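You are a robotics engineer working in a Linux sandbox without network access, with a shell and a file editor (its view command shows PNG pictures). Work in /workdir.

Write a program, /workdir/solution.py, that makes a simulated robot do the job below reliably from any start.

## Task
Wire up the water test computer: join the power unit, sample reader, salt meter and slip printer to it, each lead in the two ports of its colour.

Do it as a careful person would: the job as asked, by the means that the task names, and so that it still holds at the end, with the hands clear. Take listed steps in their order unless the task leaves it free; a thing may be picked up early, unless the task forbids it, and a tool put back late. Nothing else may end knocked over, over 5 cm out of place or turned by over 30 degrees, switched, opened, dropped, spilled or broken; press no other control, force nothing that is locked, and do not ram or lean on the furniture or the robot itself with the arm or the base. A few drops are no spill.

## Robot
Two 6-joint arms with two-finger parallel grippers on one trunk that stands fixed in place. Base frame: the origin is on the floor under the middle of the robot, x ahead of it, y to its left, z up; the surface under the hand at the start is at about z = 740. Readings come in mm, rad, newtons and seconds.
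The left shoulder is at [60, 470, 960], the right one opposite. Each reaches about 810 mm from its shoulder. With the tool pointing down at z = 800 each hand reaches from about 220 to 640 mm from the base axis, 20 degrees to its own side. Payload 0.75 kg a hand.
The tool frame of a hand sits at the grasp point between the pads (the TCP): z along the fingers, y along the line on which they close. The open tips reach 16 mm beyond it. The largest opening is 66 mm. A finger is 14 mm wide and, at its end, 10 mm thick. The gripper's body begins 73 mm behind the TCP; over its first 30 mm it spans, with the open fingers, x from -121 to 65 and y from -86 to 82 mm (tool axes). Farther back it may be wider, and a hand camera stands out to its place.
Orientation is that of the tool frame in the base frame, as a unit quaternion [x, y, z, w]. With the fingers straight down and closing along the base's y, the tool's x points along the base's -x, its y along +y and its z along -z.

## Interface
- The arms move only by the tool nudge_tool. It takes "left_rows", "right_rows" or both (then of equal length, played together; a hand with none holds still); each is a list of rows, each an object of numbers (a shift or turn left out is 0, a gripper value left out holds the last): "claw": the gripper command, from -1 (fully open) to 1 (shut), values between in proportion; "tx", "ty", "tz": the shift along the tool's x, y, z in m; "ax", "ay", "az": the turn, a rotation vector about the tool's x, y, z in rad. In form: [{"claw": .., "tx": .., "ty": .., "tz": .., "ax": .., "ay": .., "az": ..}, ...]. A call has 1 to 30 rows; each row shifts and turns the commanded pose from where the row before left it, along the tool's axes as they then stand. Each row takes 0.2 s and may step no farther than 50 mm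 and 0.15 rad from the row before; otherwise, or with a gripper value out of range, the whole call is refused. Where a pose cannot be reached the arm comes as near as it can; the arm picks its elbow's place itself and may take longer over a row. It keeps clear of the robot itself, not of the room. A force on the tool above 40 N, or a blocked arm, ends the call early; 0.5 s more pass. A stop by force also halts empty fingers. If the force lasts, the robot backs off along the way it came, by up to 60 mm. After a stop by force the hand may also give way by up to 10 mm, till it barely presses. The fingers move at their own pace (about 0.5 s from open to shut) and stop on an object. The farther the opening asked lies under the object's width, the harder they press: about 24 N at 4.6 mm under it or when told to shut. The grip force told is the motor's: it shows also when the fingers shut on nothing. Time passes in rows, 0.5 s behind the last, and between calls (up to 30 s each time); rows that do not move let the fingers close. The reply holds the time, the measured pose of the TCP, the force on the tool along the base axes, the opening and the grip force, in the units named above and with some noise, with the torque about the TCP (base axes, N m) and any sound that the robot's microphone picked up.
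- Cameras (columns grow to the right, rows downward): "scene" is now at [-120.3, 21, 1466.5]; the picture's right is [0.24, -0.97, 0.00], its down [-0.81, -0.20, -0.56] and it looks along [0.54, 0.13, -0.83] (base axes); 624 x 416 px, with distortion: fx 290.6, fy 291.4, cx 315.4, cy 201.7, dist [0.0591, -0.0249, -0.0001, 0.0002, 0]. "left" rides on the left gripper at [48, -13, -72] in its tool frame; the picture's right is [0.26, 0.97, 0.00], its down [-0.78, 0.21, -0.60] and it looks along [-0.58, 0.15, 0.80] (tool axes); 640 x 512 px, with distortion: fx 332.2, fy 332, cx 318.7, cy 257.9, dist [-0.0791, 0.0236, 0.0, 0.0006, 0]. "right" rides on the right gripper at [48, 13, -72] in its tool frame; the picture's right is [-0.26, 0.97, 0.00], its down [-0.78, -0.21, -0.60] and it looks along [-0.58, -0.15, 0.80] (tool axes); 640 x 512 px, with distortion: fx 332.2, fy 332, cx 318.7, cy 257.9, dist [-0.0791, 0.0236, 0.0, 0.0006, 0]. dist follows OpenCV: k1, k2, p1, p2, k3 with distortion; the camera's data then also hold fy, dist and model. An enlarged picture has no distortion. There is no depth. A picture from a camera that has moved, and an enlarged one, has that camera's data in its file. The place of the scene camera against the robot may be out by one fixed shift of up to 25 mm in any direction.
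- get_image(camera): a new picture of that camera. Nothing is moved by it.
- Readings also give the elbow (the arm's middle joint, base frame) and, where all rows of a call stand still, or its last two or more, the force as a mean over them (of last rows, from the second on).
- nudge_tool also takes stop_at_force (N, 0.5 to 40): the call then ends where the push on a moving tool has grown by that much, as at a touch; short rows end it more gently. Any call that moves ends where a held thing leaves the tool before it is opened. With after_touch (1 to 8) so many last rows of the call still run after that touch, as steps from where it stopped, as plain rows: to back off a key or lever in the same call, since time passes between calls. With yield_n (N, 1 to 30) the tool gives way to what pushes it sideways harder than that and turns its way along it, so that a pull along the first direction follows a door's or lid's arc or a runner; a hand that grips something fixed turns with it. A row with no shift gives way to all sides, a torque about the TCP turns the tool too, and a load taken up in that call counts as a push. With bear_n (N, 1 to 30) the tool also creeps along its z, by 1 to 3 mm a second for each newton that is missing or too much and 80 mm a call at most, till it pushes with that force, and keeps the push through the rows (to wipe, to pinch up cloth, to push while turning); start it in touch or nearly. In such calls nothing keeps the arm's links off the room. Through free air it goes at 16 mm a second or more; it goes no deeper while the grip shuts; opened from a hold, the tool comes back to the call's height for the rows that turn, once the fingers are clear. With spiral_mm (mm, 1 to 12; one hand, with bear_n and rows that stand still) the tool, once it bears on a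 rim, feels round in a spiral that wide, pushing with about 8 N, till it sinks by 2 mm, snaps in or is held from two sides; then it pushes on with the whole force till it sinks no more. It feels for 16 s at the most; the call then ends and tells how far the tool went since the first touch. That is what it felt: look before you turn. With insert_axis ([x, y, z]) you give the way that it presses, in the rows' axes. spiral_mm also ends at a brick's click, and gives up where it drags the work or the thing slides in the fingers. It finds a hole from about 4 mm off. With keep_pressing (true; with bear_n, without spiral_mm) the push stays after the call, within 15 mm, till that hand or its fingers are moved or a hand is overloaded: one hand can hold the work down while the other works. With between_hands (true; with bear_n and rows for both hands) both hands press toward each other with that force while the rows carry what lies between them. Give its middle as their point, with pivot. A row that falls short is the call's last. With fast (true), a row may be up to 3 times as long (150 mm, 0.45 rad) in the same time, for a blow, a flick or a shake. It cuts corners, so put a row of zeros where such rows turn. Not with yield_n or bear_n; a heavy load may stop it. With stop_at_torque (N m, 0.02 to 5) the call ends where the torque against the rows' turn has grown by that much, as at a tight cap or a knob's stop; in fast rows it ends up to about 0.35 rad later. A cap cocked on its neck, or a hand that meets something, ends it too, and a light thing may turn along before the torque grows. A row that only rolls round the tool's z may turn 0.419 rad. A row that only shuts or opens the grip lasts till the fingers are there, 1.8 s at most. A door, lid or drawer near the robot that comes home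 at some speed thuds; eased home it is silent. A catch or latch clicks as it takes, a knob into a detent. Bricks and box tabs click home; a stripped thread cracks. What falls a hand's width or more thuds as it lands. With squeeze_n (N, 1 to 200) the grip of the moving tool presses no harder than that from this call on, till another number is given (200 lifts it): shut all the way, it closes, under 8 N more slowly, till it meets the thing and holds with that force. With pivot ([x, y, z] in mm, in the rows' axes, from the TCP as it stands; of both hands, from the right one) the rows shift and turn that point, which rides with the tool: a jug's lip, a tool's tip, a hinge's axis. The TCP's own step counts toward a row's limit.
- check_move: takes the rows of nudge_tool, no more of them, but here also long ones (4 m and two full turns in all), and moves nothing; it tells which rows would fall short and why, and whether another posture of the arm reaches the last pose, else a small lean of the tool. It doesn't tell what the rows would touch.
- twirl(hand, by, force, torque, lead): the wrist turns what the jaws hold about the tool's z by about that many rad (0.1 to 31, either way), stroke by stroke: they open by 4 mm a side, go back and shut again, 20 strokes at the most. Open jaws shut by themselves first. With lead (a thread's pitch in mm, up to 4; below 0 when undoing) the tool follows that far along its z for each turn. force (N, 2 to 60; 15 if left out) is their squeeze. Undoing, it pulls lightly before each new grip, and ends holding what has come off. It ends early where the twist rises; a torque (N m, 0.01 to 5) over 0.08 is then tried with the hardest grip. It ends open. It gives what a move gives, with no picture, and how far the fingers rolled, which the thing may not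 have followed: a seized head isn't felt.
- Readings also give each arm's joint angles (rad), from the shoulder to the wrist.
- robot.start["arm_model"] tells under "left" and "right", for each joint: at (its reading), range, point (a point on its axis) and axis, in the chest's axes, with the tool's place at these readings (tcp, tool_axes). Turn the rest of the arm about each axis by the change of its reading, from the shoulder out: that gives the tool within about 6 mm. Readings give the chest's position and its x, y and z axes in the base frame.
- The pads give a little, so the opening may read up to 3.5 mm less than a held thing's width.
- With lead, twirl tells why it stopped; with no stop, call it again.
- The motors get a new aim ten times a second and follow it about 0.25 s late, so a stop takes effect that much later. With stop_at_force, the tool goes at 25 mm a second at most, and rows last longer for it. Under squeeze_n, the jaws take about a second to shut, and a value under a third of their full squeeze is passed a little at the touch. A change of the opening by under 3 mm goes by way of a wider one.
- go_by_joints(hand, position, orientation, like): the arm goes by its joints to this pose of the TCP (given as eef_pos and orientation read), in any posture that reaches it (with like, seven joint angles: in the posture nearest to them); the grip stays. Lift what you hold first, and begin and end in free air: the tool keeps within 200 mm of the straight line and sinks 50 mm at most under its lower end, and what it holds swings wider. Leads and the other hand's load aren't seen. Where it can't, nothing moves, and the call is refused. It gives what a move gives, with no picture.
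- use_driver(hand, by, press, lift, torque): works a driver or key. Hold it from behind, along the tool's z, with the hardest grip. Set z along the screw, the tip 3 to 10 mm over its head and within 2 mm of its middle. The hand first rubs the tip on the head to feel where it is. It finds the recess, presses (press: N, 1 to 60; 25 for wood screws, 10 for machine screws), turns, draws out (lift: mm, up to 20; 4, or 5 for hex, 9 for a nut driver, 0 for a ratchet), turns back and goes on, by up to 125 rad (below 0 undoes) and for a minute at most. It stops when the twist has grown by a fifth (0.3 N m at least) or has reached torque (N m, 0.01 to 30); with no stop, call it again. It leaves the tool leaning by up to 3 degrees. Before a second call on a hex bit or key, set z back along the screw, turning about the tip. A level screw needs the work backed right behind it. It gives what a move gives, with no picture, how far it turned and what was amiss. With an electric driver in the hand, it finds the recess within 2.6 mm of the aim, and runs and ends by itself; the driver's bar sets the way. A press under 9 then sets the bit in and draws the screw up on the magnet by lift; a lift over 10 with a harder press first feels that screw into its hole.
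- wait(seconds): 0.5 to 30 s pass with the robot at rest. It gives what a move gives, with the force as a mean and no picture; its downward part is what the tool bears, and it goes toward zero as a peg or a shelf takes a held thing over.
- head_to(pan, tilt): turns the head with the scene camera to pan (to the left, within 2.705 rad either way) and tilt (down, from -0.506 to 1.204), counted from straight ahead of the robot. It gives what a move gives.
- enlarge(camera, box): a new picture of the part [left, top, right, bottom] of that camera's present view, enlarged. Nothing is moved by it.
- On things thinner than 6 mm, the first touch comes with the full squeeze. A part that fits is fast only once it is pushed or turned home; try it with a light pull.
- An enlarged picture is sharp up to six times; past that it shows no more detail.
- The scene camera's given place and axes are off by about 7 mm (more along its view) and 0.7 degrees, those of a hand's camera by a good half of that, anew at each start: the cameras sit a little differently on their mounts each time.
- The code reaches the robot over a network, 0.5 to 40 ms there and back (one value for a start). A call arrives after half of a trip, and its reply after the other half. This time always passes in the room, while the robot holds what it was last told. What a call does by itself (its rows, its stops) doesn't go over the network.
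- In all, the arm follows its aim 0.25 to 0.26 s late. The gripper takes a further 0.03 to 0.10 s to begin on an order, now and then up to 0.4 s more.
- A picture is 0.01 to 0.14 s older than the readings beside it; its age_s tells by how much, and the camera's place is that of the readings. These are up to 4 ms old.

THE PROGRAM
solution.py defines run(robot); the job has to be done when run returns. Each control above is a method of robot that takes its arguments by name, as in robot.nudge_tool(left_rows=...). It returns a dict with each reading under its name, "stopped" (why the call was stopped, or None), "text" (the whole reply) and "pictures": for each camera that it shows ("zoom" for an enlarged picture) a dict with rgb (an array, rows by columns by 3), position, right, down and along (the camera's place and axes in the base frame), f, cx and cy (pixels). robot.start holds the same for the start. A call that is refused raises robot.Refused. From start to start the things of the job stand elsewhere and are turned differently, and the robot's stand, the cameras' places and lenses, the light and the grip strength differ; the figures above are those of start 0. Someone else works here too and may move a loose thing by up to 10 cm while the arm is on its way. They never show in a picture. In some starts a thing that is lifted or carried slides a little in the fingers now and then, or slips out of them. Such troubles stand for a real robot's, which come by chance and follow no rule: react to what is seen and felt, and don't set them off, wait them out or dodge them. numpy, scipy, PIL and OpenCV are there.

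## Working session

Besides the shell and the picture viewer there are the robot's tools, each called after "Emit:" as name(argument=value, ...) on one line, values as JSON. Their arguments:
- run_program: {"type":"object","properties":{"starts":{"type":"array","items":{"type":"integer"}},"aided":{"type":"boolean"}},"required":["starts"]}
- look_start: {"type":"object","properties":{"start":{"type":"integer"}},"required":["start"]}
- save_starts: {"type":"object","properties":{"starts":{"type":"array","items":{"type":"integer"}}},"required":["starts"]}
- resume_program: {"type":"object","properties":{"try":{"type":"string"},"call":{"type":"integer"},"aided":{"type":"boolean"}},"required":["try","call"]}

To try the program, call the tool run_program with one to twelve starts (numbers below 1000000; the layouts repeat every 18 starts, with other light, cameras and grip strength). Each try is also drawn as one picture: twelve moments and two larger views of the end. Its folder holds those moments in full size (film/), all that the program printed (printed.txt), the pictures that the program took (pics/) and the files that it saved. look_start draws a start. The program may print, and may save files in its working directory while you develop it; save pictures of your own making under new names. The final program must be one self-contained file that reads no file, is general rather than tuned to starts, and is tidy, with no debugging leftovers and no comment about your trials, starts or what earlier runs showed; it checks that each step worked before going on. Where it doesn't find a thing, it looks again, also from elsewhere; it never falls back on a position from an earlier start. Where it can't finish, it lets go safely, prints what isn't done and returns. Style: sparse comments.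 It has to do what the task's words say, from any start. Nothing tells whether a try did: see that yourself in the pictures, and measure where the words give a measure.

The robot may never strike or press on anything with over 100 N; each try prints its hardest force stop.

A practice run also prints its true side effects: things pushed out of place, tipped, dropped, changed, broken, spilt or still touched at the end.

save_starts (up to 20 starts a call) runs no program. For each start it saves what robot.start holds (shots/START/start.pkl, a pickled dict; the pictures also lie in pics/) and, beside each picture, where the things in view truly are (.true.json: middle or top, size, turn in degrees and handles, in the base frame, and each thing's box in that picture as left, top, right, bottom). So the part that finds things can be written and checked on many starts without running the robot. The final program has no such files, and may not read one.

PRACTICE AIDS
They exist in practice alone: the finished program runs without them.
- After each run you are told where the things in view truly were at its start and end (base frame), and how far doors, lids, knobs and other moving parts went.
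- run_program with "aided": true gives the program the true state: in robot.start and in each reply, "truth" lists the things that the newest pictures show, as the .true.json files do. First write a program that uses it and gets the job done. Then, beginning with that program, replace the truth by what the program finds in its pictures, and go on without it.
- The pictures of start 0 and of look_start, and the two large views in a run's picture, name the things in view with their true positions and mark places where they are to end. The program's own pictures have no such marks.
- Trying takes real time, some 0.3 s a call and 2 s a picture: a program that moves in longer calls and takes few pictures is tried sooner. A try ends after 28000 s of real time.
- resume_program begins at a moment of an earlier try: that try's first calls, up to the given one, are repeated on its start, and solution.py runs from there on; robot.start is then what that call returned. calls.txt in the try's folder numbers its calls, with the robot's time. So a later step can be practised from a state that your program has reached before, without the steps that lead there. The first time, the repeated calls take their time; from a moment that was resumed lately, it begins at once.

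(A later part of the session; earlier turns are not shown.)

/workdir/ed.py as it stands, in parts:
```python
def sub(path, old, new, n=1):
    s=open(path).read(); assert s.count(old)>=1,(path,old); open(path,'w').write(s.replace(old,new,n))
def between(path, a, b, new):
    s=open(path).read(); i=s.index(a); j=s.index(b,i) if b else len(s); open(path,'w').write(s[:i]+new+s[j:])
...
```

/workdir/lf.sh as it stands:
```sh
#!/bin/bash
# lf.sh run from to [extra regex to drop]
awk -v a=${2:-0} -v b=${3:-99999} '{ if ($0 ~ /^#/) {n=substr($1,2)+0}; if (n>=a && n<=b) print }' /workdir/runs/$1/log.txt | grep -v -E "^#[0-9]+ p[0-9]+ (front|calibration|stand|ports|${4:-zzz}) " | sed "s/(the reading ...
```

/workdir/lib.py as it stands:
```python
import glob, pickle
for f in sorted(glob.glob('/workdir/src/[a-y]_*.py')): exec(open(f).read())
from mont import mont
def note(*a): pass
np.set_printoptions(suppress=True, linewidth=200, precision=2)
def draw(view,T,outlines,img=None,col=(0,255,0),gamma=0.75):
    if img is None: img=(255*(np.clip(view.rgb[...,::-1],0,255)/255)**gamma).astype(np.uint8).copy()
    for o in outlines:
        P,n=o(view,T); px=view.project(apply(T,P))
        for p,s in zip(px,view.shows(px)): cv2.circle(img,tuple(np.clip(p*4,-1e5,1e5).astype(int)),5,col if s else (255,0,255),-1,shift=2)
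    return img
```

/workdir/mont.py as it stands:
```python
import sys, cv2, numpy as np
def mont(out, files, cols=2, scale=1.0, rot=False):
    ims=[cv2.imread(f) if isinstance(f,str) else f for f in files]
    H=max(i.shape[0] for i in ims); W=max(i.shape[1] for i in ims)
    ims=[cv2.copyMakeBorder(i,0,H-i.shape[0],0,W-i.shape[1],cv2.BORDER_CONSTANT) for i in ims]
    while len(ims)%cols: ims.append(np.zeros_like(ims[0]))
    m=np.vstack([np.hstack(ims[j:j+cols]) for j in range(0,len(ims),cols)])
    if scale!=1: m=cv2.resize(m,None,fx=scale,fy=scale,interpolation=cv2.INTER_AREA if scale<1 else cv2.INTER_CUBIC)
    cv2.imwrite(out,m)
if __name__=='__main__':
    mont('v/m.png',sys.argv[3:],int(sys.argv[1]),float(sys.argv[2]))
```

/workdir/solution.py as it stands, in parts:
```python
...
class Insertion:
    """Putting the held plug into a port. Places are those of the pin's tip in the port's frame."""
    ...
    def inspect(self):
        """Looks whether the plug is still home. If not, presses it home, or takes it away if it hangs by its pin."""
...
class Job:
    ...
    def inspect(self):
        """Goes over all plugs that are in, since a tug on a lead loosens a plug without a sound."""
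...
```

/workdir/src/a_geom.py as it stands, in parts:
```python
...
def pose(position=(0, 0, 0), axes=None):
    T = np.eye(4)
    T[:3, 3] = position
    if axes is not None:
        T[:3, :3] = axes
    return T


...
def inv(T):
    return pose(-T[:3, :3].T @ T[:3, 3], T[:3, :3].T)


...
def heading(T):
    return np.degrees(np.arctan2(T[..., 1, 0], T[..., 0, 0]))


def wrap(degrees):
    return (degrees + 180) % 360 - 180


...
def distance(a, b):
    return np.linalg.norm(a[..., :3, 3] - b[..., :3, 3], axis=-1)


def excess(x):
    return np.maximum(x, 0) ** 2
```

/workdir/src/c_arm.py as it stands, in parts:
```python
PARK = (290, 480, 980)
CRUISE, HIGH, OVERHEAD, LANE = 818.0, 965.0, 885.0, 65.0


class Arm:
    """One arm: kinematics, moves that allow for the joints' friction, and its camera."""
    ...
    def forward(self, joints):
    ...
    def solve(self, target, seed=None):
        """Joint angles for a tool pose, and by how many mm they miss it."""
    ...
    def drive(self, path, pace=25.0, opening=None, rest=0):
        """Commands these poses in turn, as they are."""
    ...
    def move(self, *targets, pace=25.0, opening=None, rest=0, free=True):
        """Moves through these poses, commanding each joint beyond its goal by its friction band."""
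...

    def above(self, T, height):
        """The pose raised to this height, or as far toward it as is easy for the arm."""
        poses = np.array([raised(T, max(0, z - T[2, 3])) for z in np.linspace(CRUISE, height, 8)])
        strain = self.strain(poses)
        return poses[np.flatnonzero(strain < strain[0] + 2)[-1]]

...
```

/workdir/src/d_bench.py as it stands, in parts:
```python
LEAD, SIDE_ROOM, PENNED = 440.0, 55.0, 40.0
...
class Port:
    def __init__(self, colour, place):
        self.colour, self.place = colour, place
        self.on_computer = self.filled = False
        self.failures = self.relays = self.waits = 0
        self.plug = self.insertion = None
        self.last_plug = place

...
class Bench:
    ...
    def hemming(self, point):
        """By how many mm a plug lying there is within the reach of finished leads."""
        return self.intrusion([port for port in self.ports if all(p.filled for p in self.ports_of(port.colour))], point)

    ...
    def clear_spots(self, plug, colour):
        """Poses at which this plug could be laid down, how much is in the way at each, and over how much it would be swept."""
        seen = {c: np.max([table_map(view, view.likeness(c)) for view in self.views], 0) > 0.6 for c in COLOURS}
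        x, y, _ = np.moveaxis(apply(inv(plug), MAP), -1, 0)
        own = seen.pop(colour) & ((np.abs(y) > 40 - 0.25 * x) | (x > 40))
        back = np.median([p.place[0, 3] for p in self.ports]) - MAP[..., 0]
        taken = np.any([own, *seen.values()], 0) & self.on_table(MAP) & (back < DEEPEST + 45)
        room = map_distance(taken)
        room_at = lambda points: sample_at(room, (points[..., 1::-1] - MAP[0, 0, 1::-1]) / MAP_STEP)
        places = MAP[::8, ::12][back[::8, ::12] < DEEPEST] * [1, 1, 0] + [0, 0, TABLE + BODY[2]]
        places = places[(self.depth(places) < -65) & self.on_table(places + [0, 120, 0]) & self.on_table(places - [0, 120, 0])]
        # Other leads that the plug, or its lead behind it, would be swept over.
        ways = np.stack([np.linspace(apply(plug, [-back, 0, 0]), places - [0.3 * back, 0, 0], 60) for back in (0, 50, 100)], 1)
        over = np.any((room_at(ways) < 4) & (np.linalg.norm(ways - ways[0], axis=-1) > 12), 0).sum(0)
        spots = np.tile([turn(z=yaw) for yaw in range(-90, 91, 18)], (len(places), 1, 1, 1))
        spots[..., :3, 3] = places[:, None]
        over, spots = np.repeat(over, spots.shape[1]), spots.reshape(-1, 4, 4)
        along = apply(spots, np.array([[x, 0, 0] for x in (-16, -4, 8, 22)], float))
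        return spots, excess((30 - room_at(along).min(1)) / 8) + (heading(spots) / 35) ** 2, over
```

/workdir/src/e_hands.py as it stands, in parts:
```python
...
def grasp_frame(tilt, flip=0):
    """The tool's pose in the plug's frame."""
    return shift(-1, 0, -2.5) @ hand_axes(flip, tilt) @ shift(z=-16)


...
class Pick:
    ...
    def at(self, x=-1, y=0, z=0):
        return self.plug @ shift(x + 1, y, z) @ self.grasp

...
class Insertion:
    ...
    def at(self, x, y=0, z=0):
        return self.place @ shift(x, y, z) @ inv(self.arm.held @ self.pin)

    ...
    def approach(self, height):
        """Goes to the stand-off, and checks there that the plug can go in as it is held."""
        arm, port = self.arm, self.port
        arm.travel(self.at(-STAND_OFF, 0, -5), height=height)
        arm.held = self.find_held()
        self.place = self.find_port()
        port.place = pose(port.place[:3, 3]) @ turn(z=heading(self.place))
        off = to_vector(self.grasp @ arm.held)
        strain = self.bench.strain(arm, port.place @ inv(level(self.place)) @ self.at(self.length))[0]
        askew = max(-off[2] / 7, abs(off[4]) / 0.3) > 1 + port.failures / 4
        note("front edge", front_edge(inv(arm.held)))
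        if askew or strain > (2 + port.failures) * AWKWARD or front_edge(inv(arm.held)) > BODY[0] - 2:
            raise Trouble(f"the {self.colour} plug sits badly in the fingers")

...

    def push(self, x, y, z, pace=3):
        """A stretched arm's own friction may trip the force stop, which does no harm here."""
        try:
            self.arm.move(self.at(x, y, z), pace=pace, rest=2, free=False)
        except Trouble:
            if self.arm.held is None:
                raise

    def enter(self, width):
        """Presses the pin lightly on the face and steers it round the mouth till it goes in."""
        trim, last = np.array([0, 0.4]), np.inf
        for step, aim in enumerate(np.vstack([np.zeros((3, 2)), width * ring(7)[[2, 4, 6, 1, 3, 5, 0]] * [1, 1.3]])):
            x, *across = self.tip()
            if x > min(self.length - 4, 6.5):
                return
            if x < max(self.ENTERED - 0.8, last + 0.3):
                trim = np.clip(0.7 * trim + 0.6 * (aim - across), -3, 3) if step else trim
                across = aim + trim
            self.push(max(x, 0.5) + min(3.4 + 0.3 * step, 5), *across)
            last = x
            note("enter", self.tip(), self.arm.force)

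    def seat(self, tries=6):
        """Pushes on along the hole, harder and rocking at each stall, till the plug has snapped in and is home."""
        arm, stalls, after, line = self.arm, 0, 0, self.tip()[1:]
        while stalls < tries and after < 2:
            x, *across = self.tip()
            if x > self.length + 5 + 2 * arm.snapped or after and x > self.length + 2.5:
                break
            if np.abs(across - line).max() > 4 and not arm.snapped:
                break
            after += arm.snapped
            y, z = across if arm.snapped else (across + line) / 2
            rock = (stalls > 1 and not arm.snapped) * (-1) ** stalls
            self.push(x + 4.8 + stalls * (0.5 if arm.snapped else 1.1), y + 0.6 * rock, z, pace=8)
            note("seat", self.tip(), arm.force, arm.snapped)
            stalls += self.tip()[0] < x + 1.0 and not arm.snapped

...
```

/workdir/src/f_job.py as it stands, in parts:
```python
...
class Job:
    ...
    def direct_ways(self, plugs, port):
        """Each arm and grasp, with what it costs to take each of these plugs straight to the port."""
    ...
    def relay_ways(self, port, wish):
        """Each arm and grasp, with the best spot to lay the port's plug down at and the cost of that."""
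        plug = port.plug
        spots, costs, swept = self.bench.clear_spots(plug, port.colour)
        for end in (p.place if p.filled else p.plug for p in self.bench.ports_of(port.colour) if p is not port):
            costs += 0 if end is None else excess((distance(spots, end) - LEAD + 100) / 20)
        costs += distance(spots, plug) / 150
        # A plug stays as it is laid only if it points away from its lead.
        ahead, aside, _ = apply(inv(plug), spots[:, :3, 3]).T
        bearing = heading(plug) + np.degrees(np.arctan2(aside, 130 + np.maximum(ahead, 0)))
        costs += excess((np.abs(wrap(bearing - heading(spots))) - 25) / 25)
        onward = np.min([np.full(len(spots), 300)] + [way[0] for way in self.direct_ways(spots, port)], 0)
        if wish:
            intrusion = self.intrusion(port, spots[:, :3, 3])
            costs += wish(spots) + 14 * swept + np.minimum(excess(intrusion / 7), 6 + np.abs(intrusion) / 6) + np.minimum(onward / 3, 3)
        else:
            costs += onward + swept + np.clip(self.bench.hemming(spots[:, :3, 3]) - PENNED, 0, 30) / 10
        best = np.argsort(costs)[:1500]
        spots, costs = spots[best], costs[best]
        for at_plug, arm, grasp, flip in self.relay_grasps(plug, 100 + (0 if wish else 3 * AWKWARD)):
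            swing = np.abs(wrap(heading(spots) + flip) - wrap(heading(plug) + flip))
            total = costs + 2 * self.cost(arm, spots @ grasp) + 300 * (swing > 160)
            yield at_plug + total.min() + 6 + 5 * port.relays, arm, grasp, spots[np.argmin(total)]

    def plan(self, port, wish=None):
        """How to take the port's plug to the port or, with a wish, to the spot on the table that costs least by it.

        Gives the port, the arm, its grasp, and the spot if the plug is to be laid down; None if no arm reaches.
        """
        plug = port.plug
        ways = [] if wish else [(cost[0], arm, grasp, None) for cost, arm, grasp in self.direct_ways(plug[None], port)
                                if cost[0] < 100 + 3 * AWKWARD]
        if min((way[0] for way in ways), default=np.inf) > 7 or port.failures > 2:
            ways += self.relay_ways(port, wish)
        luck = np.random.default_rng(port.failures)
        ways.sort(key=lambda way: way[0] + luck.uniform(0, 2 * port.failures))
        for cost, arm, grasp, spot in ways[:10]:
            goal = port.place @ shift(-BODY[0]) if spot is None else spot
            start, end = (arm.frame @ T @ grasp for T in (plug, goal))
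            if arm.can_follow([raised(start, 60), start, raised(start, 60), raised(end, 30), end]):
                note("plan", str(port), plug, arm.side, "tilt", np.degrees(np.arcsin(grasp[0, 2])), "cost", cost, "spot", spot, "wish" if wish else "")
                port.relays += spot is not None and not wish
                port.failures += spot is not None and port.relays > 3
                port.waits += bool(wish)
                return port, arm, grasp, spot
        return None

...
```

```bash
cd /workdir && d=runs/031_start133/dbg; python3 mont.py 3 0.6 $d/093.jpg $d/094.jpg $d/110.jpg $d/232.jpg $d/234.jpg $d/251.jpg; W=170 ./lf.sh 031_start133 425 456 | grep -E "enter|seat|BACK|!!|held"
```

```text
#425 p82 seat [6.3 -0.5 -3.1] [-20.5 11.3 8.6] False
#426 p82 seat [7.2 -0.4 -4.6] [-21.9 9.8 10.1] False
#426 p82 BACK OUT
#429 p83 held [-1.1 -0.1 1.1 0.1 -7.0 0.4] 0.97 53 4.28
#431 p84 held [0.1 0.0 -0.1 0.1 -1.2 -0.2] 0.90 53 0.48
#433 p85 held [0.1 0.0 -0.0 0.0 -1.2 -0.2] 0.94 53 0.48
#434 p85 enter [2.5 0.5 -0.5] [-10.7 6.8 3.6]
#435 p85 enter [3.8 -0.0 -0.4] [-14.0 8.9 6.4]
#436 p85 enter [4.6 0.2 -0.6] [-16.7 8.5 10.1]
#437 p85 enter [5.0 0.1 -0.8] [-18.1 7.8 9.5]
#438 p86 held [0.1 0.1 -0.1 0.1 -0.8 -0.2] 0.96 53 0.23
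#439 p86 seat [4.9 -0.2 -1.1] [-18.2 9.4 9.1] False
#440 p86 seat [5.5 -0.0 -2.5] [-20.6 11.7 8.1] False
#441 p86 seat [6.2 -0.4 -3.9] [-18.8 7.2 8.1] False
#442 p86 seat [6.9 -0.4 -5.6] [-22.5 10.4 8.2] False
#442 p86 BACK OUT
#445 p87 held [-1.1 -0.1 1.2 0.3 -5.6 -0.2] 0.95 57 3.29
#447 p88 held [0.1 0.0 -0.2 0.2 -0.7 -0.1] 0.96 57 0.13
#449 p89 held [0.1 0.0 -0.2 0.1 -0.4 -0.2] 0.97 57 0.12
#450 p89 enter [0.1 0.1 -0.4] [-19.7 9.2 8.1]
#451 p89 enter [0.4 0.2 -0.4] [-19.2 8.0 7.5]
#452 p89 enter [0.7 -0.1 -0.5] [-21.3 10.8 7.9]
#453 p89 enter [0.7 0.1 -0.3] [-10.2 2.7 -11.3]
#454 p89 enter [3.2 -0.3 -0.5] [-20.7 13.6 8.5]
#455 p89 !! ['heard: snap']
#455 p89 enter [4.8 0.0 -0.8] [-15.7 6.5 12.6]
#456 p89 enter [4.8 -0.1 -1.0] [-23.5 10.7 10.0]
```

View /workdir/v/m.png

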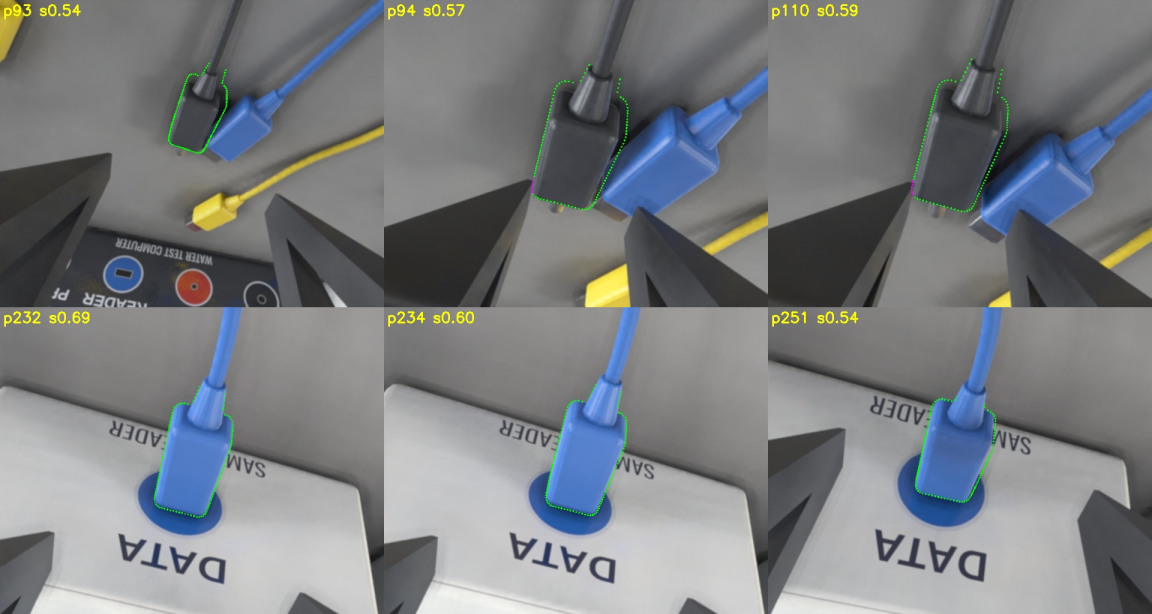

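```bash
cd /workdir && W=140 ./lf.sh 031_start135 236 420 | grep -E "plan|enter|seat|BACK|!!|Trouble|near" | head -64;  W=150 ./lf.sh 031_start135 550 900 | grep -E "inspect yellow port of comp|Trouble" | head -14
```

```text
#236 p45 plan yellow port of computer <357 93 747 y3> right tilt 44.00 cost 19.59 spot None 
#248 p50 near [0.1 0.9 2.6 0.2 -0.0 0.1] 0.49 54 tip [-22.0 0.5 -5.3 0.1 0.4 0.0]
#250 p51 near [2.0 1.9 2.7 0.0 -0.0 -0.0] 0.60 23 tip [-10.1 -1.9 -2.1 -0.2 0.1 0.1]
#252 p52 near [-0.1 0.9 -0.1 -0.0 0.0 0.0] 0.60 30 tip [-3.2 -1.2 0.1 -0.2 -0.4 0.1]
#253 p52 enter [3.9 -0.3 0.8] [-11.3 -14.0 6.3]
#254 p52 enter [6.7 0.5 0.3] [-11.5 -14.6 6.8]
#255 p53 near [-0.8 0.5 -0.2 -0.0 0.0 0.1] 0.62 44 tip [7.5 -0.0 0.5 0.0 -0.0 -0.1]
#256 p53 seat [7.7 2.5 -2.3] [-18.4 -17.1 8.1] False
#257 p53 seat [7.8 2.6 -3.3] [-22.8 -22.8 9.8] False
#258 p53 !! ['STOP 40 N 
#258 p53 seat [7.0 2.5 -4.5] [-4.8 -4.0 1.3] False
#258 p53 BACK OUT
#261 p54 near [0.1 -1.8 0.1 0.0 0.0 0.0] 0.00 29 tip [-20.6 2.3 4.4 0.4 -0.3 0.6]
#263 p55 near [0.1 -1.2 0.0 0.0 0.0 0.0] 0.00 42 tip [-7.6 1.7 3.6 0.4 -0.4 -0.3]
#265 p56 near [-1.8 -0.5 0.2 -0.0 0.1 -0.0] 0.47 33 tip [1.1 1.1 0.4 -0.0 -0.1 -0.0]
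#266 p56 enter [3.8 0.7 0.1] [-10.9 -13.6 5.8]
#267 p56 enter [7.6 2.0 -0.4] [-13.0 -14.9 5.4]
#268 p57 near [1.1 -0.3 -0.2 0.0 -0.0 -0.0] 0.68 33 tip [8.7 2.8 -0.3 0.4 0.6 -0.1]
#269 p57 seat [9.1 3.7 -2.1] [-19.0 -16.3 9.3] False
#270 p57 !! ['STOP 40 N 
#270 p57 seat [8.4 3.4 -3.7] [-6.4 -8.5 1.2] False
#271 p57 seat [8.5 9.2 -3.9] [-19.9 -17.1 7.8] False
#271 p57 BACK OUT
#274 p58 near [-0.5 -0.9 1.1 -0.0 -0.0 -0.0] 0.00 20 tip [-21.0 1.9 2.6 0.1 -0.4 0.1]
#276 p59 near [-0.1 -0.6 0.6 -0.0 0.0 -0.0] 0.00 40 tip [-5.5 1.8 2.8 0.6 0.0 -0.2]
#278 p60 near [0.9 -0.6 0.6 0.0 0.0 -0.0] 0.56 26 tip [-3.1 0.1 -0.4 0.2 -0.3 0.1]
#279 p60 enter [3.1 1.7 1.3] [-9.4 -13.2 5.3]
#280 p60 enter [6.6 1.2 0.3] [-10.9 -14.2 6.2]
#281 p61 near [-1.7 0.9 -0.3 -0.0 0.1 0.0] 0.57 47 tip [9.4 -0.6 -0.7 0.1 2.0 0.2]
#282 p61 seat [10.3 1.8 -2.4] [-16.1 -16.0 7.5] False
#283 p61 !! ['STOP 40 N 
#283 p61 seat [10.0 2.2 -4.2] [-4.7 -4.9 2.1] False
#284 p61 seat [10.6 2.8 -5.5] [-19.5 -11.7 7.0] False
#284 p61 BACK OUT
Trouble: plug did not snap into yellow port of computer.
#298 p61 plan yellow port of computer <462 -6 747 y-27> left tilt 20.00 cost 20.25 spot <448 12 747 y0> 
#316 p63 plan yellow port of computer <449 8 747 y-18> right tilt 44.00 cost 17.70 spot None 
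Trouble: yellow plug sits badly in fingers.
#358 p71 plan yellow port of computer <472 27 747 y-12> left tilt 44.00 cost 22.11 spot None 
#368 p74 DRAW BACK
#374 p77 near [-1.7 1.0 -1.1 0.2 0.0 -0.1] 0.99 36 tip [-20.3 0.0 0.6 -0.3 -0.1 0.3]
#376 p78 near [-0.9 0.3 -0.4 0.6 0.0 -0.2] 0.99 40 tip [-7.5 -0.6 0.0 -0.6 0.1 0.4]
#378 p79 near [-0.1 0.2 -0.3 0.0 -0.0 0.0] 0.99 23 tip [-1.2 -0.0 -0.2 0.3 0.2 -0.3]
#379 p79 enter [3.0 -0.0 0.1] [-18.4 24.4 5.0]
#380 p79 enter [3.5 -0.6 -1.2] [-2.6 -3.4 4.5]
#381 p79 enter [3.7 -0.4 -1.9] [-19.0 22.0 5.7]
#382 p79 enter [3.9 -0.2 -2.3] [-11.1 11.2 2.7]
#383 p79 enter [6.1 0.8 -1.7] [-20.5 26.4 5.2]
#384 p79 enter [8.6 1.0 -2.0] [-19.4 22.7 7.1]
#385 p80 near [-0.3 0.6 -0.7 -0.0 0.0 0.0] 0.99 25 tip [8.9 0.4 -1.4 -0.1 0.4 0.3]
#386 p80 !! ['STOP 40 N 
#386 p80 seat [10.6 -0.0 -1.3] [-2.6 3.1 2.3] False
#387 p80 !! ['STOP 40 N 
#387 p80 seat [10.8 0.1 -1.3] [-4.6 5.3 1.4] False
#388 p80 seat [11.3 0.1 -1.5] [7.7 -19.2 2.7] False
#389 p80 seat [11.5 0.0 -1.5] [-15.2 13.1 5.5] False
#390 p80 !! ['STOP 40 N 
#390 p80 seat [11.6 0.5 -1.6] [-0.1 -2.1 1.2] False
#391 p80 !! ['STOP 40 N 
#391 p80 seat [11.7 0.4 -1.7] [-0.9 1.9 1.3] False
#392 p80 !! ['STOP 40 N 
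#392 p80 seat [11.7 0.4 -1.5] [-15.4 22.1 1.6] False
#392 p80 BACK OUT
#395 p81 near [0.4 -1.5 1.2 0.1 0.0 -0.1] 1.00 27 tip [-21.9 0.0 3.1 -0.4 -0.5 0.2]
#589 p119 inspect yellow port of computer gap 1.50 0.98 49 0.63 [1.9 2.0 0.4 0.0 -0.5 2.4] [-0.1 -0.1 0.0 0.0 0.0] 50
#592 p120 inspect yellow port of computer gap 1.90 0.97 49 0.63 [-0.8 -0.8 -0.9 0.0 -0.2 0.1] [-0.5 -0.1 0.0 0.0 -0.0] 18
#603 p121 inspect yellow port of computer gap 1.50 0.98 45 0.56 [1.5 1.6 -0.8 0.0 -0.5 0.1] [-0.2 -0.0 0.0 0.0 0.0] 50
#606 p122 inspect yellow port of computer gap 2.00 0.99 48 0.60 [-1.6 -2.0 0.7 0.0 -0.2 -0.1] [-0.1 -0.1 0.0 0.0 0.0] 18
#617 p123 inspect yellow port of computer gap 1.54 0.95 45 0.73 [1.5 2.2 -0.6 0.0 -0.5 0.0] [-0.3 -0.1 0.0 0.0 0.0] 50
#654 p133 inspect yellow port of computer gap 1.50 0.98 50 0.66 [1.6 -0.3 0.9 0.0 -0.4 0.1] [-0.5 -0.1 0.0 0.0 -0.0] 50
#657 p134 inspect yellow port of computer gap 1.80 0.98 48 0.58 [-3.4 -1.1 -2.2 -0.0 -0.2 -0.1] [-0.1 -0.1 0.0 0.0 0.0] 18
#668 p135 inspect yellow port of computer gap 1.50 0.98 45 0.71 [1.6 2.1 1.0 0.0 -0.5 -0.0] [-0.4 -0.1 0.0 0.0 0.0] 50
#671 p136 inspect yellow port of computer gap 1.90 0.99 49 0.66 [-1.2 -2.9 1.3 0.0 -0.2 0.1] [-0.5 -0.1 0.0 0.0 -0.0] 18
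Trouble: left arm fell short.
#700 p144 inspect yellow port of computer gap 1.50 0.98 49 0.63 [2.4 1.7 0.3 0.0 -0.4 0.2] [-0.5 -0.1 0.0 0.0 -0.0] 50
#703 p145 inspect yellow port of computer gap 1.90 0.98 48 0.64 [-2.5 -1.1 -1.2 -0.0 -0.2 -0.2] [-0.5 -0.1 0.0 0.0 -0.0] 18
#714 p146 inspect yellow port of computer gap 1.53 0.98 45 0.71 [2.1 1.3 1.5 0.0 -0.5 -0.1] [-0.4 -0.1 0.0 0.0 0.0] 50
#717 p147 inspect yellow port of computer gap 1.90 0.99 49 0.66 [-2.2 -2.0 -0.9 0.0 -0.2 0.0] [-0.5 -0.1 0.0 0.0 -0.0] 18
```

```bash
cd /workdir && d=runs/031_start135/dbg; python3 mont.py 3 0.6 $d/049.jpg $d/050.jpg $d/052.jpg $d/053.jpg $d/054.jpg $d/119.jpg;  W=140 ./lf.sh 031_start135 236 252 
```

```text
#236 p45 plan yellow port of computer <357 93 747 y3> right tilt 44.00 cost 19.59 spot None 
#238 p46 plug yellow 0.86 0.94 [4.3 1.1 0.5 1.1 1.0 -4.3]
#240 p47 plug2 [0.0 0.0 0.0 1.4 1.0 -0.0] 0.94 clutter (14, 26, 27, 25, 22, 15, 6, 2, 0, 0, 0, 0, 0, 0)
#242 p47 miss [-0.3 0.0 0.1]
#243 p47 grip 1.00 0 16.70
#245 p48 held [6.3 -0.1 -4.7 -0.0 14.5 0.4] 0.80 62
#246 p49 port [1.4 -6.0 1.3 1.4 -0.2 2.4] 0.87 158
#248 p50 held [-1.4 0.1 0.1 0.1 0.6 0.2] 0.44 63 1.39
#248 p50 near [0.1 0.9 2.6 0.2 -0.0 0.1] 0.49 54 tip [-22.0 0.5 -5.3 0.1 0.4 0.0]
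#248 p50 wide [0.3 0.9 2.6 0.1 -0.0 0.1] 0.49 54
#250 p51 held [-0.2 -0.0 0.0 0.1 -0.1 0.1] 0.87 61 0.22
#250 p51 near [2.0 1.9 2.7 0.0 -0.0 -0.0] 0.60 23 tip [-10.1 -1.9 -2.1 -0.2 0.1 0.1]
#250 p51 wide [2.7 1.9 2.8 0.0 -0.0 -0.0] 0.00 23
#252 p52 held [-2.4 -0.4 -0.0 -0.2 -0.3 0.1] 0.79 64 2.41
#252 p52 near [-0.1 0.9 -0.1 -0.0 0.0 0.0] 0.60 30 tip [-3.2 -1.2 0.1 -0.2 -0.4 0.1]
#252 p52 wide [-0.1 0.9 -0.1 -0.0 -0.0 -0.0] 0.60 31
```

View /workdir/v/m.png

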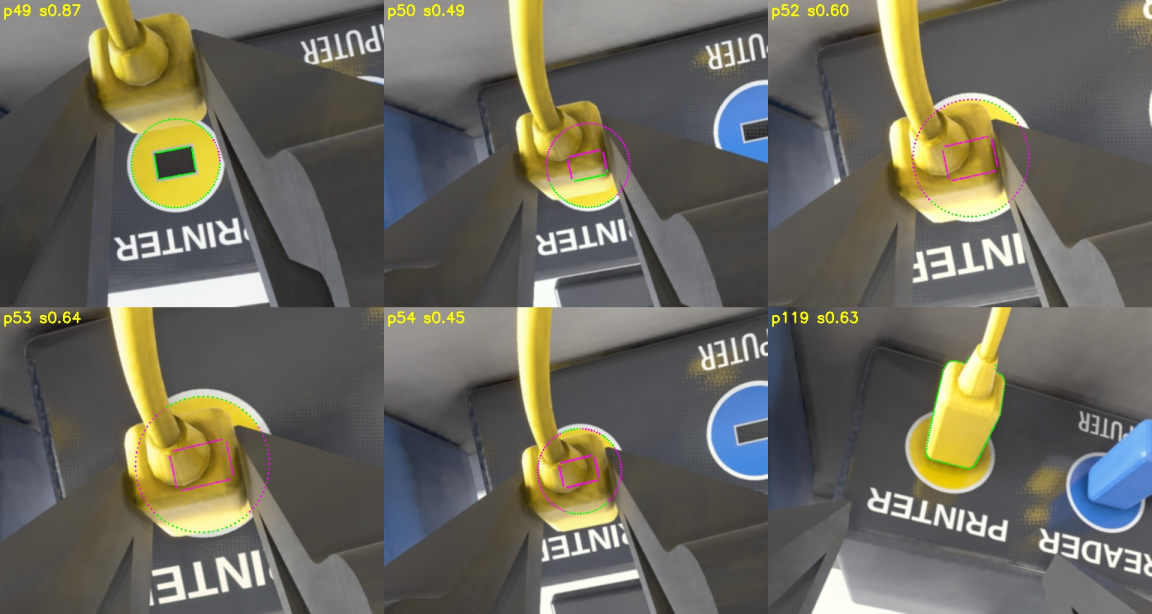

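```bash
cd /workdir && cp -r src old/src_v10 && cat ed.py && python3 - <<'E'
from ed import *
sub(A,'''CRUISE, HIGH, OVERHEAD, LANE = 818.0, 965.0, 885.0, 65.0
''','''CRUISE, HIGH, OVERHEAD, LANE = 818.0, 965.0, 885.0, 65.0
# Of each joint, in N mm per rad.
STIFFNESS = 1000 * np.array([160, 165, 300, 110, 180, 90])
''')
sub(A,'''    def above(self, T, height):''','''    def press(self, target, force):
        """Pushes with this force from this pose. A mere step ahead would push along the line from the shoulder."""
        goal = self.solve(target)[0]
        T, J = self.forward(goal)
        band = self.band(target)
        way = np.linalg.lstsq(J, np.r_[force, 0, 0, 0], rcond=None)[0]
        lead = np.where(way > 0, band[1], band[0]) + J[:3].T @ force / STIFFNESS
        self.drive([target @ inv(T) @ self.forward(goal + lead)[0]], pace=8, rest=2)

    def above(self, T, height):''')
between(H,'    def push(self, x, y, z, pace=3):','    def enter(self','''    def push(self, x, y, z, force=0):
        """A stretched arm's own friction may trip the force stop, which does no harm here."""
        try:
            if force:
                self.arm.press(self.at(x, y, z), force * self.place[:3, 0])
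            else:
                self.arm.move(self.at(x, y, z), pace=3, rest=2, free=False)
        except Trouble:
            if self.arm.held is None:
                raise

''')
sub(H,"self.push(x + 4.8 + stalls * (0.5 if arm.snapped else 1.1), y + 0.6 * rock, z, pace=8)","self.push(x + 1, y + 0.6 * rock, z, force=8 + stalls * (1 if arm.snapped else 2))")
E
sed -n '/def push/,/def release/p' src/e_hands.py; cat build.sh
```

```text
def sub(path, old, new, n=1):
    s=open(path).read(); assert s.count(old)>=1,(path,old); open(path,'w').write(s.replace(old,new,n))
def between(path, a, b, new):
    s=open(path).read(); i=s.index(a); j=s.index(b,i) if b else len(s); open(path,'w').write(s[:i]+new+s[j:])
G,V,A,B,H,J=('/workdir/src/'+n+'.py' for n in ('a_geom','b_vision','c_arm','d_bench','e_hands','f_job'))
    def push(self, x, y, z, force=0):
        """A stretched arm's own friction may trip the force stop, which does no harm here."""
        try:
            if force:
                self.arm.press(self.at(x, y, z), force * self.place[:3, 0])
            else:
                self.arm.move(self.at(x, y, z), pace=3, rest=2, free=False)
        except Trouble:
            if self.arm.held is None:
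                raise

    def enter(self, width):
        """Presses the pin lightly on the face and steers it round the mouth till it goes in."""
        trim, last = np.array([0, 0.4]), np.inf
        for step, aim in enumerate(np.vstack([np.zeros((3, 2)), width * ring(7)[[2, 4, 6, 1, 3, 5, 0]] * [1, 1.3]])):
            x, *across = self.tip()
            if x > min(self.length - 4, 6.5):
                return
            if x < max(self.ENTERED - 0.8, last + 0.3):
                trim = np.clip(0.7 * trim + 0.6 * (aim - across), -3, 3) if step else trim
                across = aim + trim
            self.push(max(x, 0.5) + min(3.4 + 0.3 * step, 5), *across)
            last = x
            note("enter", self.tip(), self.arm.force)

    def seat(self, tries=6):
        """Pushes on along the hole, harder and rocking at each stall, till the plug has snapped in and is home."""
        arm, stalls, after, line = self.arm, 0, 0, self.tip()[1:]
        while stalls < tries and after < 2:
            x, *across = self.tip()
            if x > self.length + 5 + 2 * arm.snapped or after and x > self.length + 2.5:
                break
            if np.abs(across - line).max() > 4 and not arm.snapped:
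                break
            after += arm.snapped
            y, z = across if arm.snapped else (across + line) / 2
            rock = (stalls > 1 and not arm.snapped) * (-1) ** stalls
            self.push(x + 1, y + 0.6 * rock, z, force=8 + stalls * (1 if arm.snapped else 2))
            note("seat", self.tip(), arm.force, arm.snapped)
            stalls += self.tip()[0] < x + 1.0 and not arm.snapped

    def release(self):
#!/bin/bash
cd /workdir; cat src/[a-y]_*.py src/z_debug.py > solution.py; python3 -m py_compile solution.py
```

```bash
cd /workdir && ./build.sh && cat >> solution.py <<'E'


_release = Insertion.release; _count = [0]
def _release2(self):
    _release(self); _count[0] += 1
    if _count[0] >= 3: raise KeyError("enough")
Insertion.release = _release2
_work = Job.work
def _work2(self):
    try: _work(self)
    except KeyError: self.inspect()
Job.work = _work2
E
```

```text
(no output)
```

Emit:
run_program(starts=[133,135])

```text
start 133: the program ran to its end; ended at 400 s after 299 calls; force stops 0; side effects: none; picture: runs/032_start133/film.png
truly, at the start (base frame, mm): blue lead middle [254.0, 195.0, 743.0]; blue plug middle [367.0, 282.0, 747.0], turned -85.0 degrees; blue plug middle [380.0, 129.0, 747.0], turned -85.0 degrees; black lead middle [173.0, 86.0, 744.0]; black plug middle [294.0, 154.0, 748.0], turned -96.0 degrees; black plug middle [291.0, -2.0, 747.0], turned -97.0 degrees; yellow lead middle [220.0, 39.0, 743.0]; yellow plug middle [364.0, 28.0, 747.0], turned -126.0 degrees; yellow plug middle [272.0, -95.0, 747.0], turned -127.0 degrees; red lead middle [118.0, -272.0, 739.0]; red plug middle [249.0, -212.0, 747.0], turned -97.0 degrees; red plug middle [230.0, -364.0, 747.0], turned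 -97.0 degrees; test computer middle [505.0, 0.0, 877.0], turned -90.0 degrees; salt meter middle [490.0, -231.0, 780.0], turned -95.0 degrees; sample reader middle [492.0, 248.0, 791.0], turned -87.0 degrees; slip printer middle [496.0, -382.0, 805.0], turned -93.0 degrees
truly, at the end (base frame, mm): blue lead middle [239.0, 167.0, 751.0]; blue plug middle [401.0, 242.0, 780.0], turned -86.0 degrees; blue plug middle [291.0, 32.0, 747.0], turned -114.0 degrees; black lead middle [245.0, 111.0, 754.0]; black plug middle [299.0, 157.0, 747.0], turned -106.0 degrees; black plug middle [414.0, 93.0, 781.0], turned -90.0 degrees; yellow lead middle [217.0, 38.0, 743.0]; yellow plug middle [361.0, 29.0, 747.0], turned -119.0 degrees; yellow plug middle [272.0, -95.0, 747.0], turned -127.0 degrees; red lead middle [214.0, -210.0, 751.0]; red plug middle [223.0, -116.0, 748.0], turned -94.0 degrees; red plug middle [403.0, -225.0, 780.0], turned -95.0 degrees; slip printer middle [496.0, -382.0, 805.0], turned -93.0 degrees; power unit middle [493.0, 399.0, 783.0], turned -91.0 degrees; reagent tablet box middle [250.0, 690.0, 748.0], turned 7.0 degrees; sample reader middle [492.0, 248.0, 791.0], turned -87.0 degrees
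Trouble: the blue plug sits badly in the fingers.
Not done: no plug is surely home in the black port of the power unit, the blue port of the computer, the red port of the computer, the yellow port of the slip printer, the yellow port of the computer.

start 135: the program ran to its end; ended at 294 s after 212 calls; force stops 0; side effects: none; picture: runs/032_start135/film.png
truly, at the start (base frame, mm): blue lead middle [328.0, 405.0, 743.0]; blue plug middle [430.0, 505.0, 747.0], turned -78.0 degrees; blue plug middle [461.0, 354.0, 747.0], turned -78.0 degrees; black lead middle [356.0, 121.0, 744.0]; black plug middle [422.0, 249.0, 747.0], turned -60.0 degrees; black plug middle [498.0, 116.0, 747.0], turned -61.0 degrees; yellow lead middle [373.0, 4.0, 744.0]; yellow plug middle [502.0, 67.0, 748.0], turned -97.0 degrees; yellow plug middle [486.0, -86.0, 747.0], turned -96.0 degrees; red lead middle [334.0, -246.0, 743.0]; red plug middle [444.0, -152.0, 747.0], turned -82.0 degrees; red plug middle [466.0, -305.0, 747.0], turned -82.0 degrees; salt meter middle [626.0, -123.0, 780.0], turned -89.0 degrees; test computer middle [637.0, 102.0, 877.0], turned -84.0 degrees; sample reader middle [635.0, 341.0, 791.0], turned -87.0 degrees; slip printer middle [634.0, -275.0, 805.0], turned -88.0 degrees
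truly, at the end (base frame, mm): blue lead middle [363.0, 355.0, 751.0]; blue plug middle [544.0, 337.0, 780.0], turned -87.0 degrees; blue plug middle [368.0, 265.0, 747.0], turned -109.0 degrees; black lead middle [371.0, 177.0, 751.0]; black plug middle [420.0, 252.0, 747.0], turned -81.0 degrees; black plug middle [538.0, 185.0, 780.0], turned -84.0 degrees; yellow lead middle [309.0, -10.0, 742.0]; yellow plug middle [356.0, 96.0, 747.0], turned -87.0 degrees; yellow plug middle [485.0, -85.0, 747.0], turned -102.0 degrees; red lead middle [362.0, -183.0, 751.0]; red plug middle [342.0, -95.0, 747.0], turned -53.0 degrees; red plug middle [538.0, -125.0, 780.0], turned -89.0 degrees; reagent tablet box middle [400.0, 790.0, 748.0], turned 7.0 degrees; power unit middle [656.0, 491.0, 783.0], turned -90.0 degrees; sample reader middle [635.0, 341.0, 791.0], turned -87.0 degrees; slip printer middle [634.0, -275.0, 805.0], turned -88.0 degrees
truly, parts that move: white mailer right inner wall turns from 90 (shut) to 0 (open) degrees: 0 at the start, 0 to 0 on the way, 0 at the end
Not done: no plug is surely home in the black port of the power unit, the blue port of the computer, the red port of the computer, the yellow port of the slip printer, the yellow port of the computer.
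```

```bash
cd /workdir; for r in 032_start133 032_start135; do W=100 ./lf.sh $r 0 999 | grep -E "plan|enter|seat|BACK|!!|Trouble|inspect"; done
```

```text
#43 p3 plan red port of computer <242 -229 747 y-9> right tilt -15.00 cost 12.84 spot <220 -150 747 
#68 p7 plan red port of salt meter <223 -380 747 y-9> right tilt 0.00 cost 14.04 spot <280 -294 747 
#90 p10 plan red port of salt meter <271 -283 747 y6> right tilt 14.00 cost 3.47 spot None 
#107 p17 enter [3.2 -0.3 -0.8] [-11.6 -9.0 1.5]
#108 p17 enter [5.7 -0.6 -0.9] [-13.3 -12.0 2.9]
#109 p17 enter [8.6 -0.7 -1.3] [-14.6 -11.4 6.0]
#111 p18 seat [9.5 -0.3 -0.8] [-13.8 -4.8 2.8] False
#112 p18 seat [10.4 -0.6 -0.7] [-15.8 -4.6 1.9] False
#113 p18 seat [11.0 -0.3 -0.8] [-22.6 -8.7 1.5] False
#114 p18 !! ['heard: snap']
#114 p18 seat [14.1 -1.4 -0.4] [-16.9 -6.7 0.6] True
#115 p18 seat [15.1 -1.8 -0.6] [-17.2 -6.6 3.2] True
#116 p18 seat [15.5 -1.5 -0.5] [-22.1 -9.6 3.6] True
#128 p19 plan blue port of computer <377 107 747 y3> left tilt 20.00 cost 22.20 spot <352 66 747 y18
#136 p21 DRAW BACK
#147 p21 plan blue port of computer <355 60 747 y6> left tilt 20.00 cost 21.47 spot <280 12 747 y0> 
#155 p23 DRAW BACK
#170 p24 plan blue port of sample reader <365 259 747 y9> left tilt 26.00 cost 0.06 spot None 
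Trouble: blue plug sits badly in fingers.
#193 p28 plan blue port of sample reader <308 222 747 y-3> left tilt 14.00 cost 0.36 spot None 
#212 p36 enter [3.1 -0.4 -0.3] [-9.7 4.9 5.6]
#213 p36 enter [3.3 -0.5 -0.6] [-15.6 9.1 6.9]
#214 p36 enter [3.9 -0.4 -0.4] [-14.9 7.3 4.8]
#215 p36 enter [4.8 -0.4 -1.2] [-14.7 7.7 8.9]
#216 p36 enter [5.1 -0.5 -1.4] [-17.8 9.5 9.3]
#218 p37 seat [5.8 -0.3 -1.6] [-14.8 5.0 4.1] False
#219 p37 seat [5.9 -0.4 -1.7] [-18.0 4.7 2.5] False
#220 p37 seat [7.2 -0.0 -1.2] [-14.9 1.8 -0.1] False
#221 p37 seat [8.0 0.3 -1.1] [-18.0 4.4 -0.6] False
#222 p37 !! ['heard: snap']
#222 p37 seat [9.6 0.4 -1.1] [-23.8 9.1 -0.3] True
#223 p37 seat [9.7 0.4 -1.2] [-21.2 5.1 3.2] True
#224 p37 seat [9.7 0.4 -1.2] [-20.2 5.2 4.2] True
#240 p39 plan black port of computer <285 -22 747 y-3> left tilt 20.00 cost 0.02 spot None 
#268 p45 DRAW BACK
#279 p50 enter [4.0 1.0 0.1] [-5.4 5.0 3.5]
#280 p50 enter [5.7 0.9 -1.0] [-13.3 12.5 2.7]
#281 p50 enter [7.7 0.8 -1.3] [-17.3 17.1 5.8]
#283 p51 !! ['heard: snap']
#283 p51 seat [12.5 0.9 -1.8] [-3.7 -5.0 1.6] True
#284 p51 seat [12.9 0.7 -1.8] [-14.5 5.8 2.9] True
#289 p52 inspect black port of computer gap 0.10 0.97 51 0.51 [1.5 3.3 1.2 0.0 -0.7 1.1] [1.2 -0.0 0
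#291 p53 inspect blue port of sample reader gap 0.30 0.99 42 0.75 [0.5 3.2 1.7 0.0 -0.3 0.8] [0.1 -0
#295 p54 inspect red port of salt meter gap 0.30 1.00 48 0.76 [2.1 -2.0 1.3 0.0 -0.3 -0.0] [0.2 -0.0
#44 p2 plan red port of computer <446 -154 747 y9> right tilt 14.00 cost 9.85 spot <340 -114 747 y0>
#61 p4 plan red port of salt meter <466 -306 747 y6> right tilt 20.00 cost 0.58 spot None 
#78 p11 enter [2.4 0.7 0.1] [-14.3 -10.8 2.8]
#79 p11 enter [4.9 0.5 -1.1] [-14.5 -11.5 2.7]
#80 p11 enter [8.6 0.4 -0.8] [-17.3 -14.3 4.2]
#82 p12 seat [9.6 0.1 -1.1] [-18.0 -7.9 1.4] False
#83 p12 seat [10.5 0.2 -1.1] [-24.1 -11.7 1.6] False
#84 p12 seat [12.1 0.6 -1.1] [-20.7 -7.5 1.7] False
#85 p12 !! ['heard: snap']
#85 p12 seat [14.4 0.7 -0.8] [-23.8 -10.4 0.8] True
#86 p12 seat [15.2 0.6 -1.0] [-24.1 -11.7 1.3] True
#87 p12 seat [15.3 0.6 -1.0] [-26.6 -13.9 2.8] True
#95 p12 plan blue port of computer <467 350 747 y12> left tilt 14.00 cost 8.39 spot <364 282 747 y18
#112 p14 plan blue port of sample reader <435 501 747 y18> left tilt 14.00 cost 0.34 spot None 
#129 p21 enter [3.0 0.3 -0.9] [-11.2 1.8 3.7]
#130 p21 enter [4.2 0.4 -1.1] [-20.2 5.8 4.2]
#131 p21 enter [6.1 0.6 -1.4] [-14.9 2.4 7.9]
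#133 p22 seat [6.9 0.2 -1.1] [-11.9 1.6 4.5] False
#134 p22 seat [7.3 0.2 -1.0] [-17.2 1.7 1.4] False
#135 p22 seat [8.7 0.1 -1.0] [-18.6 2.3 1.0] False
#136 p22 !! ['heard: snap']
#136 p22 seat [9.7 0.3 -0.9] [-22.8 3.4 -0.2] True
#137 p22 seat [10.7 0.6 -1.0] [-21.6 3.7 1.2] True
#138 p22 seat [10.8 0.6 -1.0] [-27.3 4.6 1.4] True
#150 p23 plan yellow port of computer <504 64 747 y-9> left tilt 14.00 cost 13.04 spot <352 84 747 y
#157 p25 DRAW BACK
#168 p25 plan black port of computer <470 106 747 y21> left tilt 20.00 cost 0.02 spot None 
#189 p34 enter [2.9 -0.3 -0.3] [-15.6 10.4 1.8]
#190 p34 enter [4.4 0.4 -1.4] [-14.5 8.5 4.0]
#191 p34 enter [7.0 0.3 -1.6] [-22.1 13.8 7.1]
#193 p35 seat [7.6 0.4 -1.4] [-21.1 8.6 2.9] False
#194 p35 seat [7.7 0.4 -1.3] [-18.9 5.1 2.7] False
#195 p35 !! ['heard: snap']
#195 p35 seat [10.4 0.6 -1.2] [-17.6 5.1 0.1] True
#196 p35 seat [10.7 0.5 -1.3] [-23.1 10.5 1.0] True
#197 p35 seat [11.5 0.5 -1.4] [-22.8 9.7 1.1] True
#202 p36 inspect black port of computer gap 0.20 0.99 47 0.66 [1.2 2.6 1.8 0.0 -0.5 1.0] [-0.6 -0.0 
#204 p37 inspect blue port of sample reader gap 0.10 1.00 40 0.71 [2.9 3.1 1.1 0.0 -0.2 1.0] [0.0 -0
#208 p38 inspect red port of salt meter gap 0.40 1.00 48 0.61 [-0.1 1.7 1.1 -0.0 -0.1 -0.5] [-0.1 -0
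```

```bash
cd /workdir && python3 - <<'E'
from ed import *
sub(J,'''        costs += excess((np.abs(wrap(bearing - heading(spots))) - 25) / 25)
        onward = np.min([np.full(len(spots), 300)] + [way[0] for way in self.direct_ways(spots, port)], 0)
''','''        twist = wrap(bearing - heading(spots))
        costs += excess((np.abs(twist) - 25) / 25)
        sprung = spots.copy()
        sprung[:, :3, :3] = Rotation.from_euler("z", heading(spots) + np.clip(0.7 * twist, -25, 25), degrees=True).as_matrix()
        onward = np.mean([np.min([np.full(len(T), 300)] + [way[0] for way in self.direct_ways(T, port)], 0) for T in (spots, sprung)], 0)
''')
sub(J,'''            costs += onward + swept + np.clip(self.bench.hemming(spots[:, :3, 3]) - PENNED, 0, 30) / 10
''','''            costs += onward + swept + np.clip(self.bench.hemming(spots[:, :3, 3]) - PENNED, 0, 30) / 10
            costs += sum(np.maximum(45 - distance(spots, tried), 0) / 3 for tried in port.relays)
''')
sub(J,"6 + 5 * port.relays,","6 + 5 * len(port.relays),")
sub(J,'''                port.relays += spot is not None and not wish
                port.failures += spot is not None and port.relays > 3
''','''                port.relays += [spot] * (spot is not None and not wish)
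                port.failures += spot is not None and len(port.relays) > 3
''')
sub(B,'''        self.failures = self.relays = self.waits = 0
''','''        self.failures = self.waits = 0
        # Spots where its plug was laid down to be gripped anew.
        self.relays = []
''')
sub(B,'''        return spots, excess((30 - room_at(along).min(1)) / 8) + (heading(spots) / 35) ** 2, over''','''        others = [other for plugs in self.loose.values() for other in plugs if distance(other, plug) > 20]
        close = sum(excess((62 - distance(spots, other)) / 7) for other in others)
        return spots, excess((30 - room_at(along).min(1)) / 8) + close + (heading(spots) / 35) ** 2, over''')
sub(H,'''        askew = max(-off[2] / 7, abs(off[4]) / 0.3) > 1 + port.failures / 4
''','''        # Seen from behind, a plug hides its port.
        tilt = np.degrees(np.arcsin(arm.held[2, 0]))
        askew = max(-off[2] / 7, abs(off[4]) / 0.3, (tilt - 38) / 15) > 1 + port.failures / 4
''')
E
./build.sh; python3 -c "
from lib import *
g=grasp_frame(44); print(np.degrees(np.arcsin(inv(g)[2,0])))"; time python3 t25.py 0 1 2 3 7 9 13 14 15
```

```text
43.99999999999999
 0 redLw(190,-110,-18°r14) redR bluL yelRw(106,-146,0°r14) yelLr(178,16,18°l14) yelL yelR blaR blaL bluRr(106,-2,0°l0) bluR redL
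 1 redLw(196,-249,0°r20) redLw(220,-213,0°r0) yelRw(136,-159,0°r14) redR bluRw(168,74,0°l14) bluL blaLw(108,74,0°l14) blaLw(96,146,0°l14) blaR blaL yelL yelR bluR redLr(153,-87,18°r0) redL
 2 redLw(173,-213,0°r14) redLw(197,-195,0°r0) redR bluRw(197,129,0°l14) bluL blaLw(113,147,0°l14) blaR blaL yelL yelR bluRr(125,3,0°l14) bluR redLr(125,-51,-18°r0) redL
 3 redLw(210,-157,0°r14) redR bluRw(225,220,0°l14) bluL yelRw(78,-157,0°r14) yelL yelR blaR blaL bluRr(155,58,0°l14) bluR redLr(150,-67,0°r14) redL
 7 redLw(210,-150,0°r-15) redRr(121,-420,-72°r-15) redR bluRw(66,84,18°l20) bluL blaR bluRw(138,12,0°l14) blaL yelLr(66,-24,-18°l14) yelL yelRr(102,-42,0°r0) yelR bluR redLr(97,-420,-89°r-15) redL
 9 redLw(211,-207,0°r14) redR bluRw(220,206,0°l14) bluL yelLw(135,44,0°l14) blaR blaL yelLr(196,-99,0°l14) yelL yelR bluRr(196,314,36°l14) bluR redLr(208,-99,0°r14) redL
13 redLw(197,-118,0°r14) redR bluRw(198,223,0°l14) bluL blaLw(66,205,0°l26) blaRw(146,151,0°l14) yelRw(72,-154,0°r14) yelLr(100,-28,-18°l14) yelL yelR blaLw(78,169,0°l20) blaR blaL bluRr(123,7,0°l0) bluR redLr(136,-46,-18°r14) redL
14 redLw(211,-219,18°r14) redR bluRw(198,122,0°l14) bluL blaLw(78,158,0°l20) blaR blaL yelL yelR bluR redLr(201,-111,18°r14) redL
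15 redLw(226,-192,-18°r20) redR bluRw(221,186,0°l14) bluL yelRw(130,-282,-18°r14) yelLw(82,-156,-18°l38) blaLw(86,150,18°l14) blaRr(122,-84,0°r26) blaR blaL yelL yelR bluR redL
real	5m8.492s
user	4m46.012s
sys	0m20.994s
```

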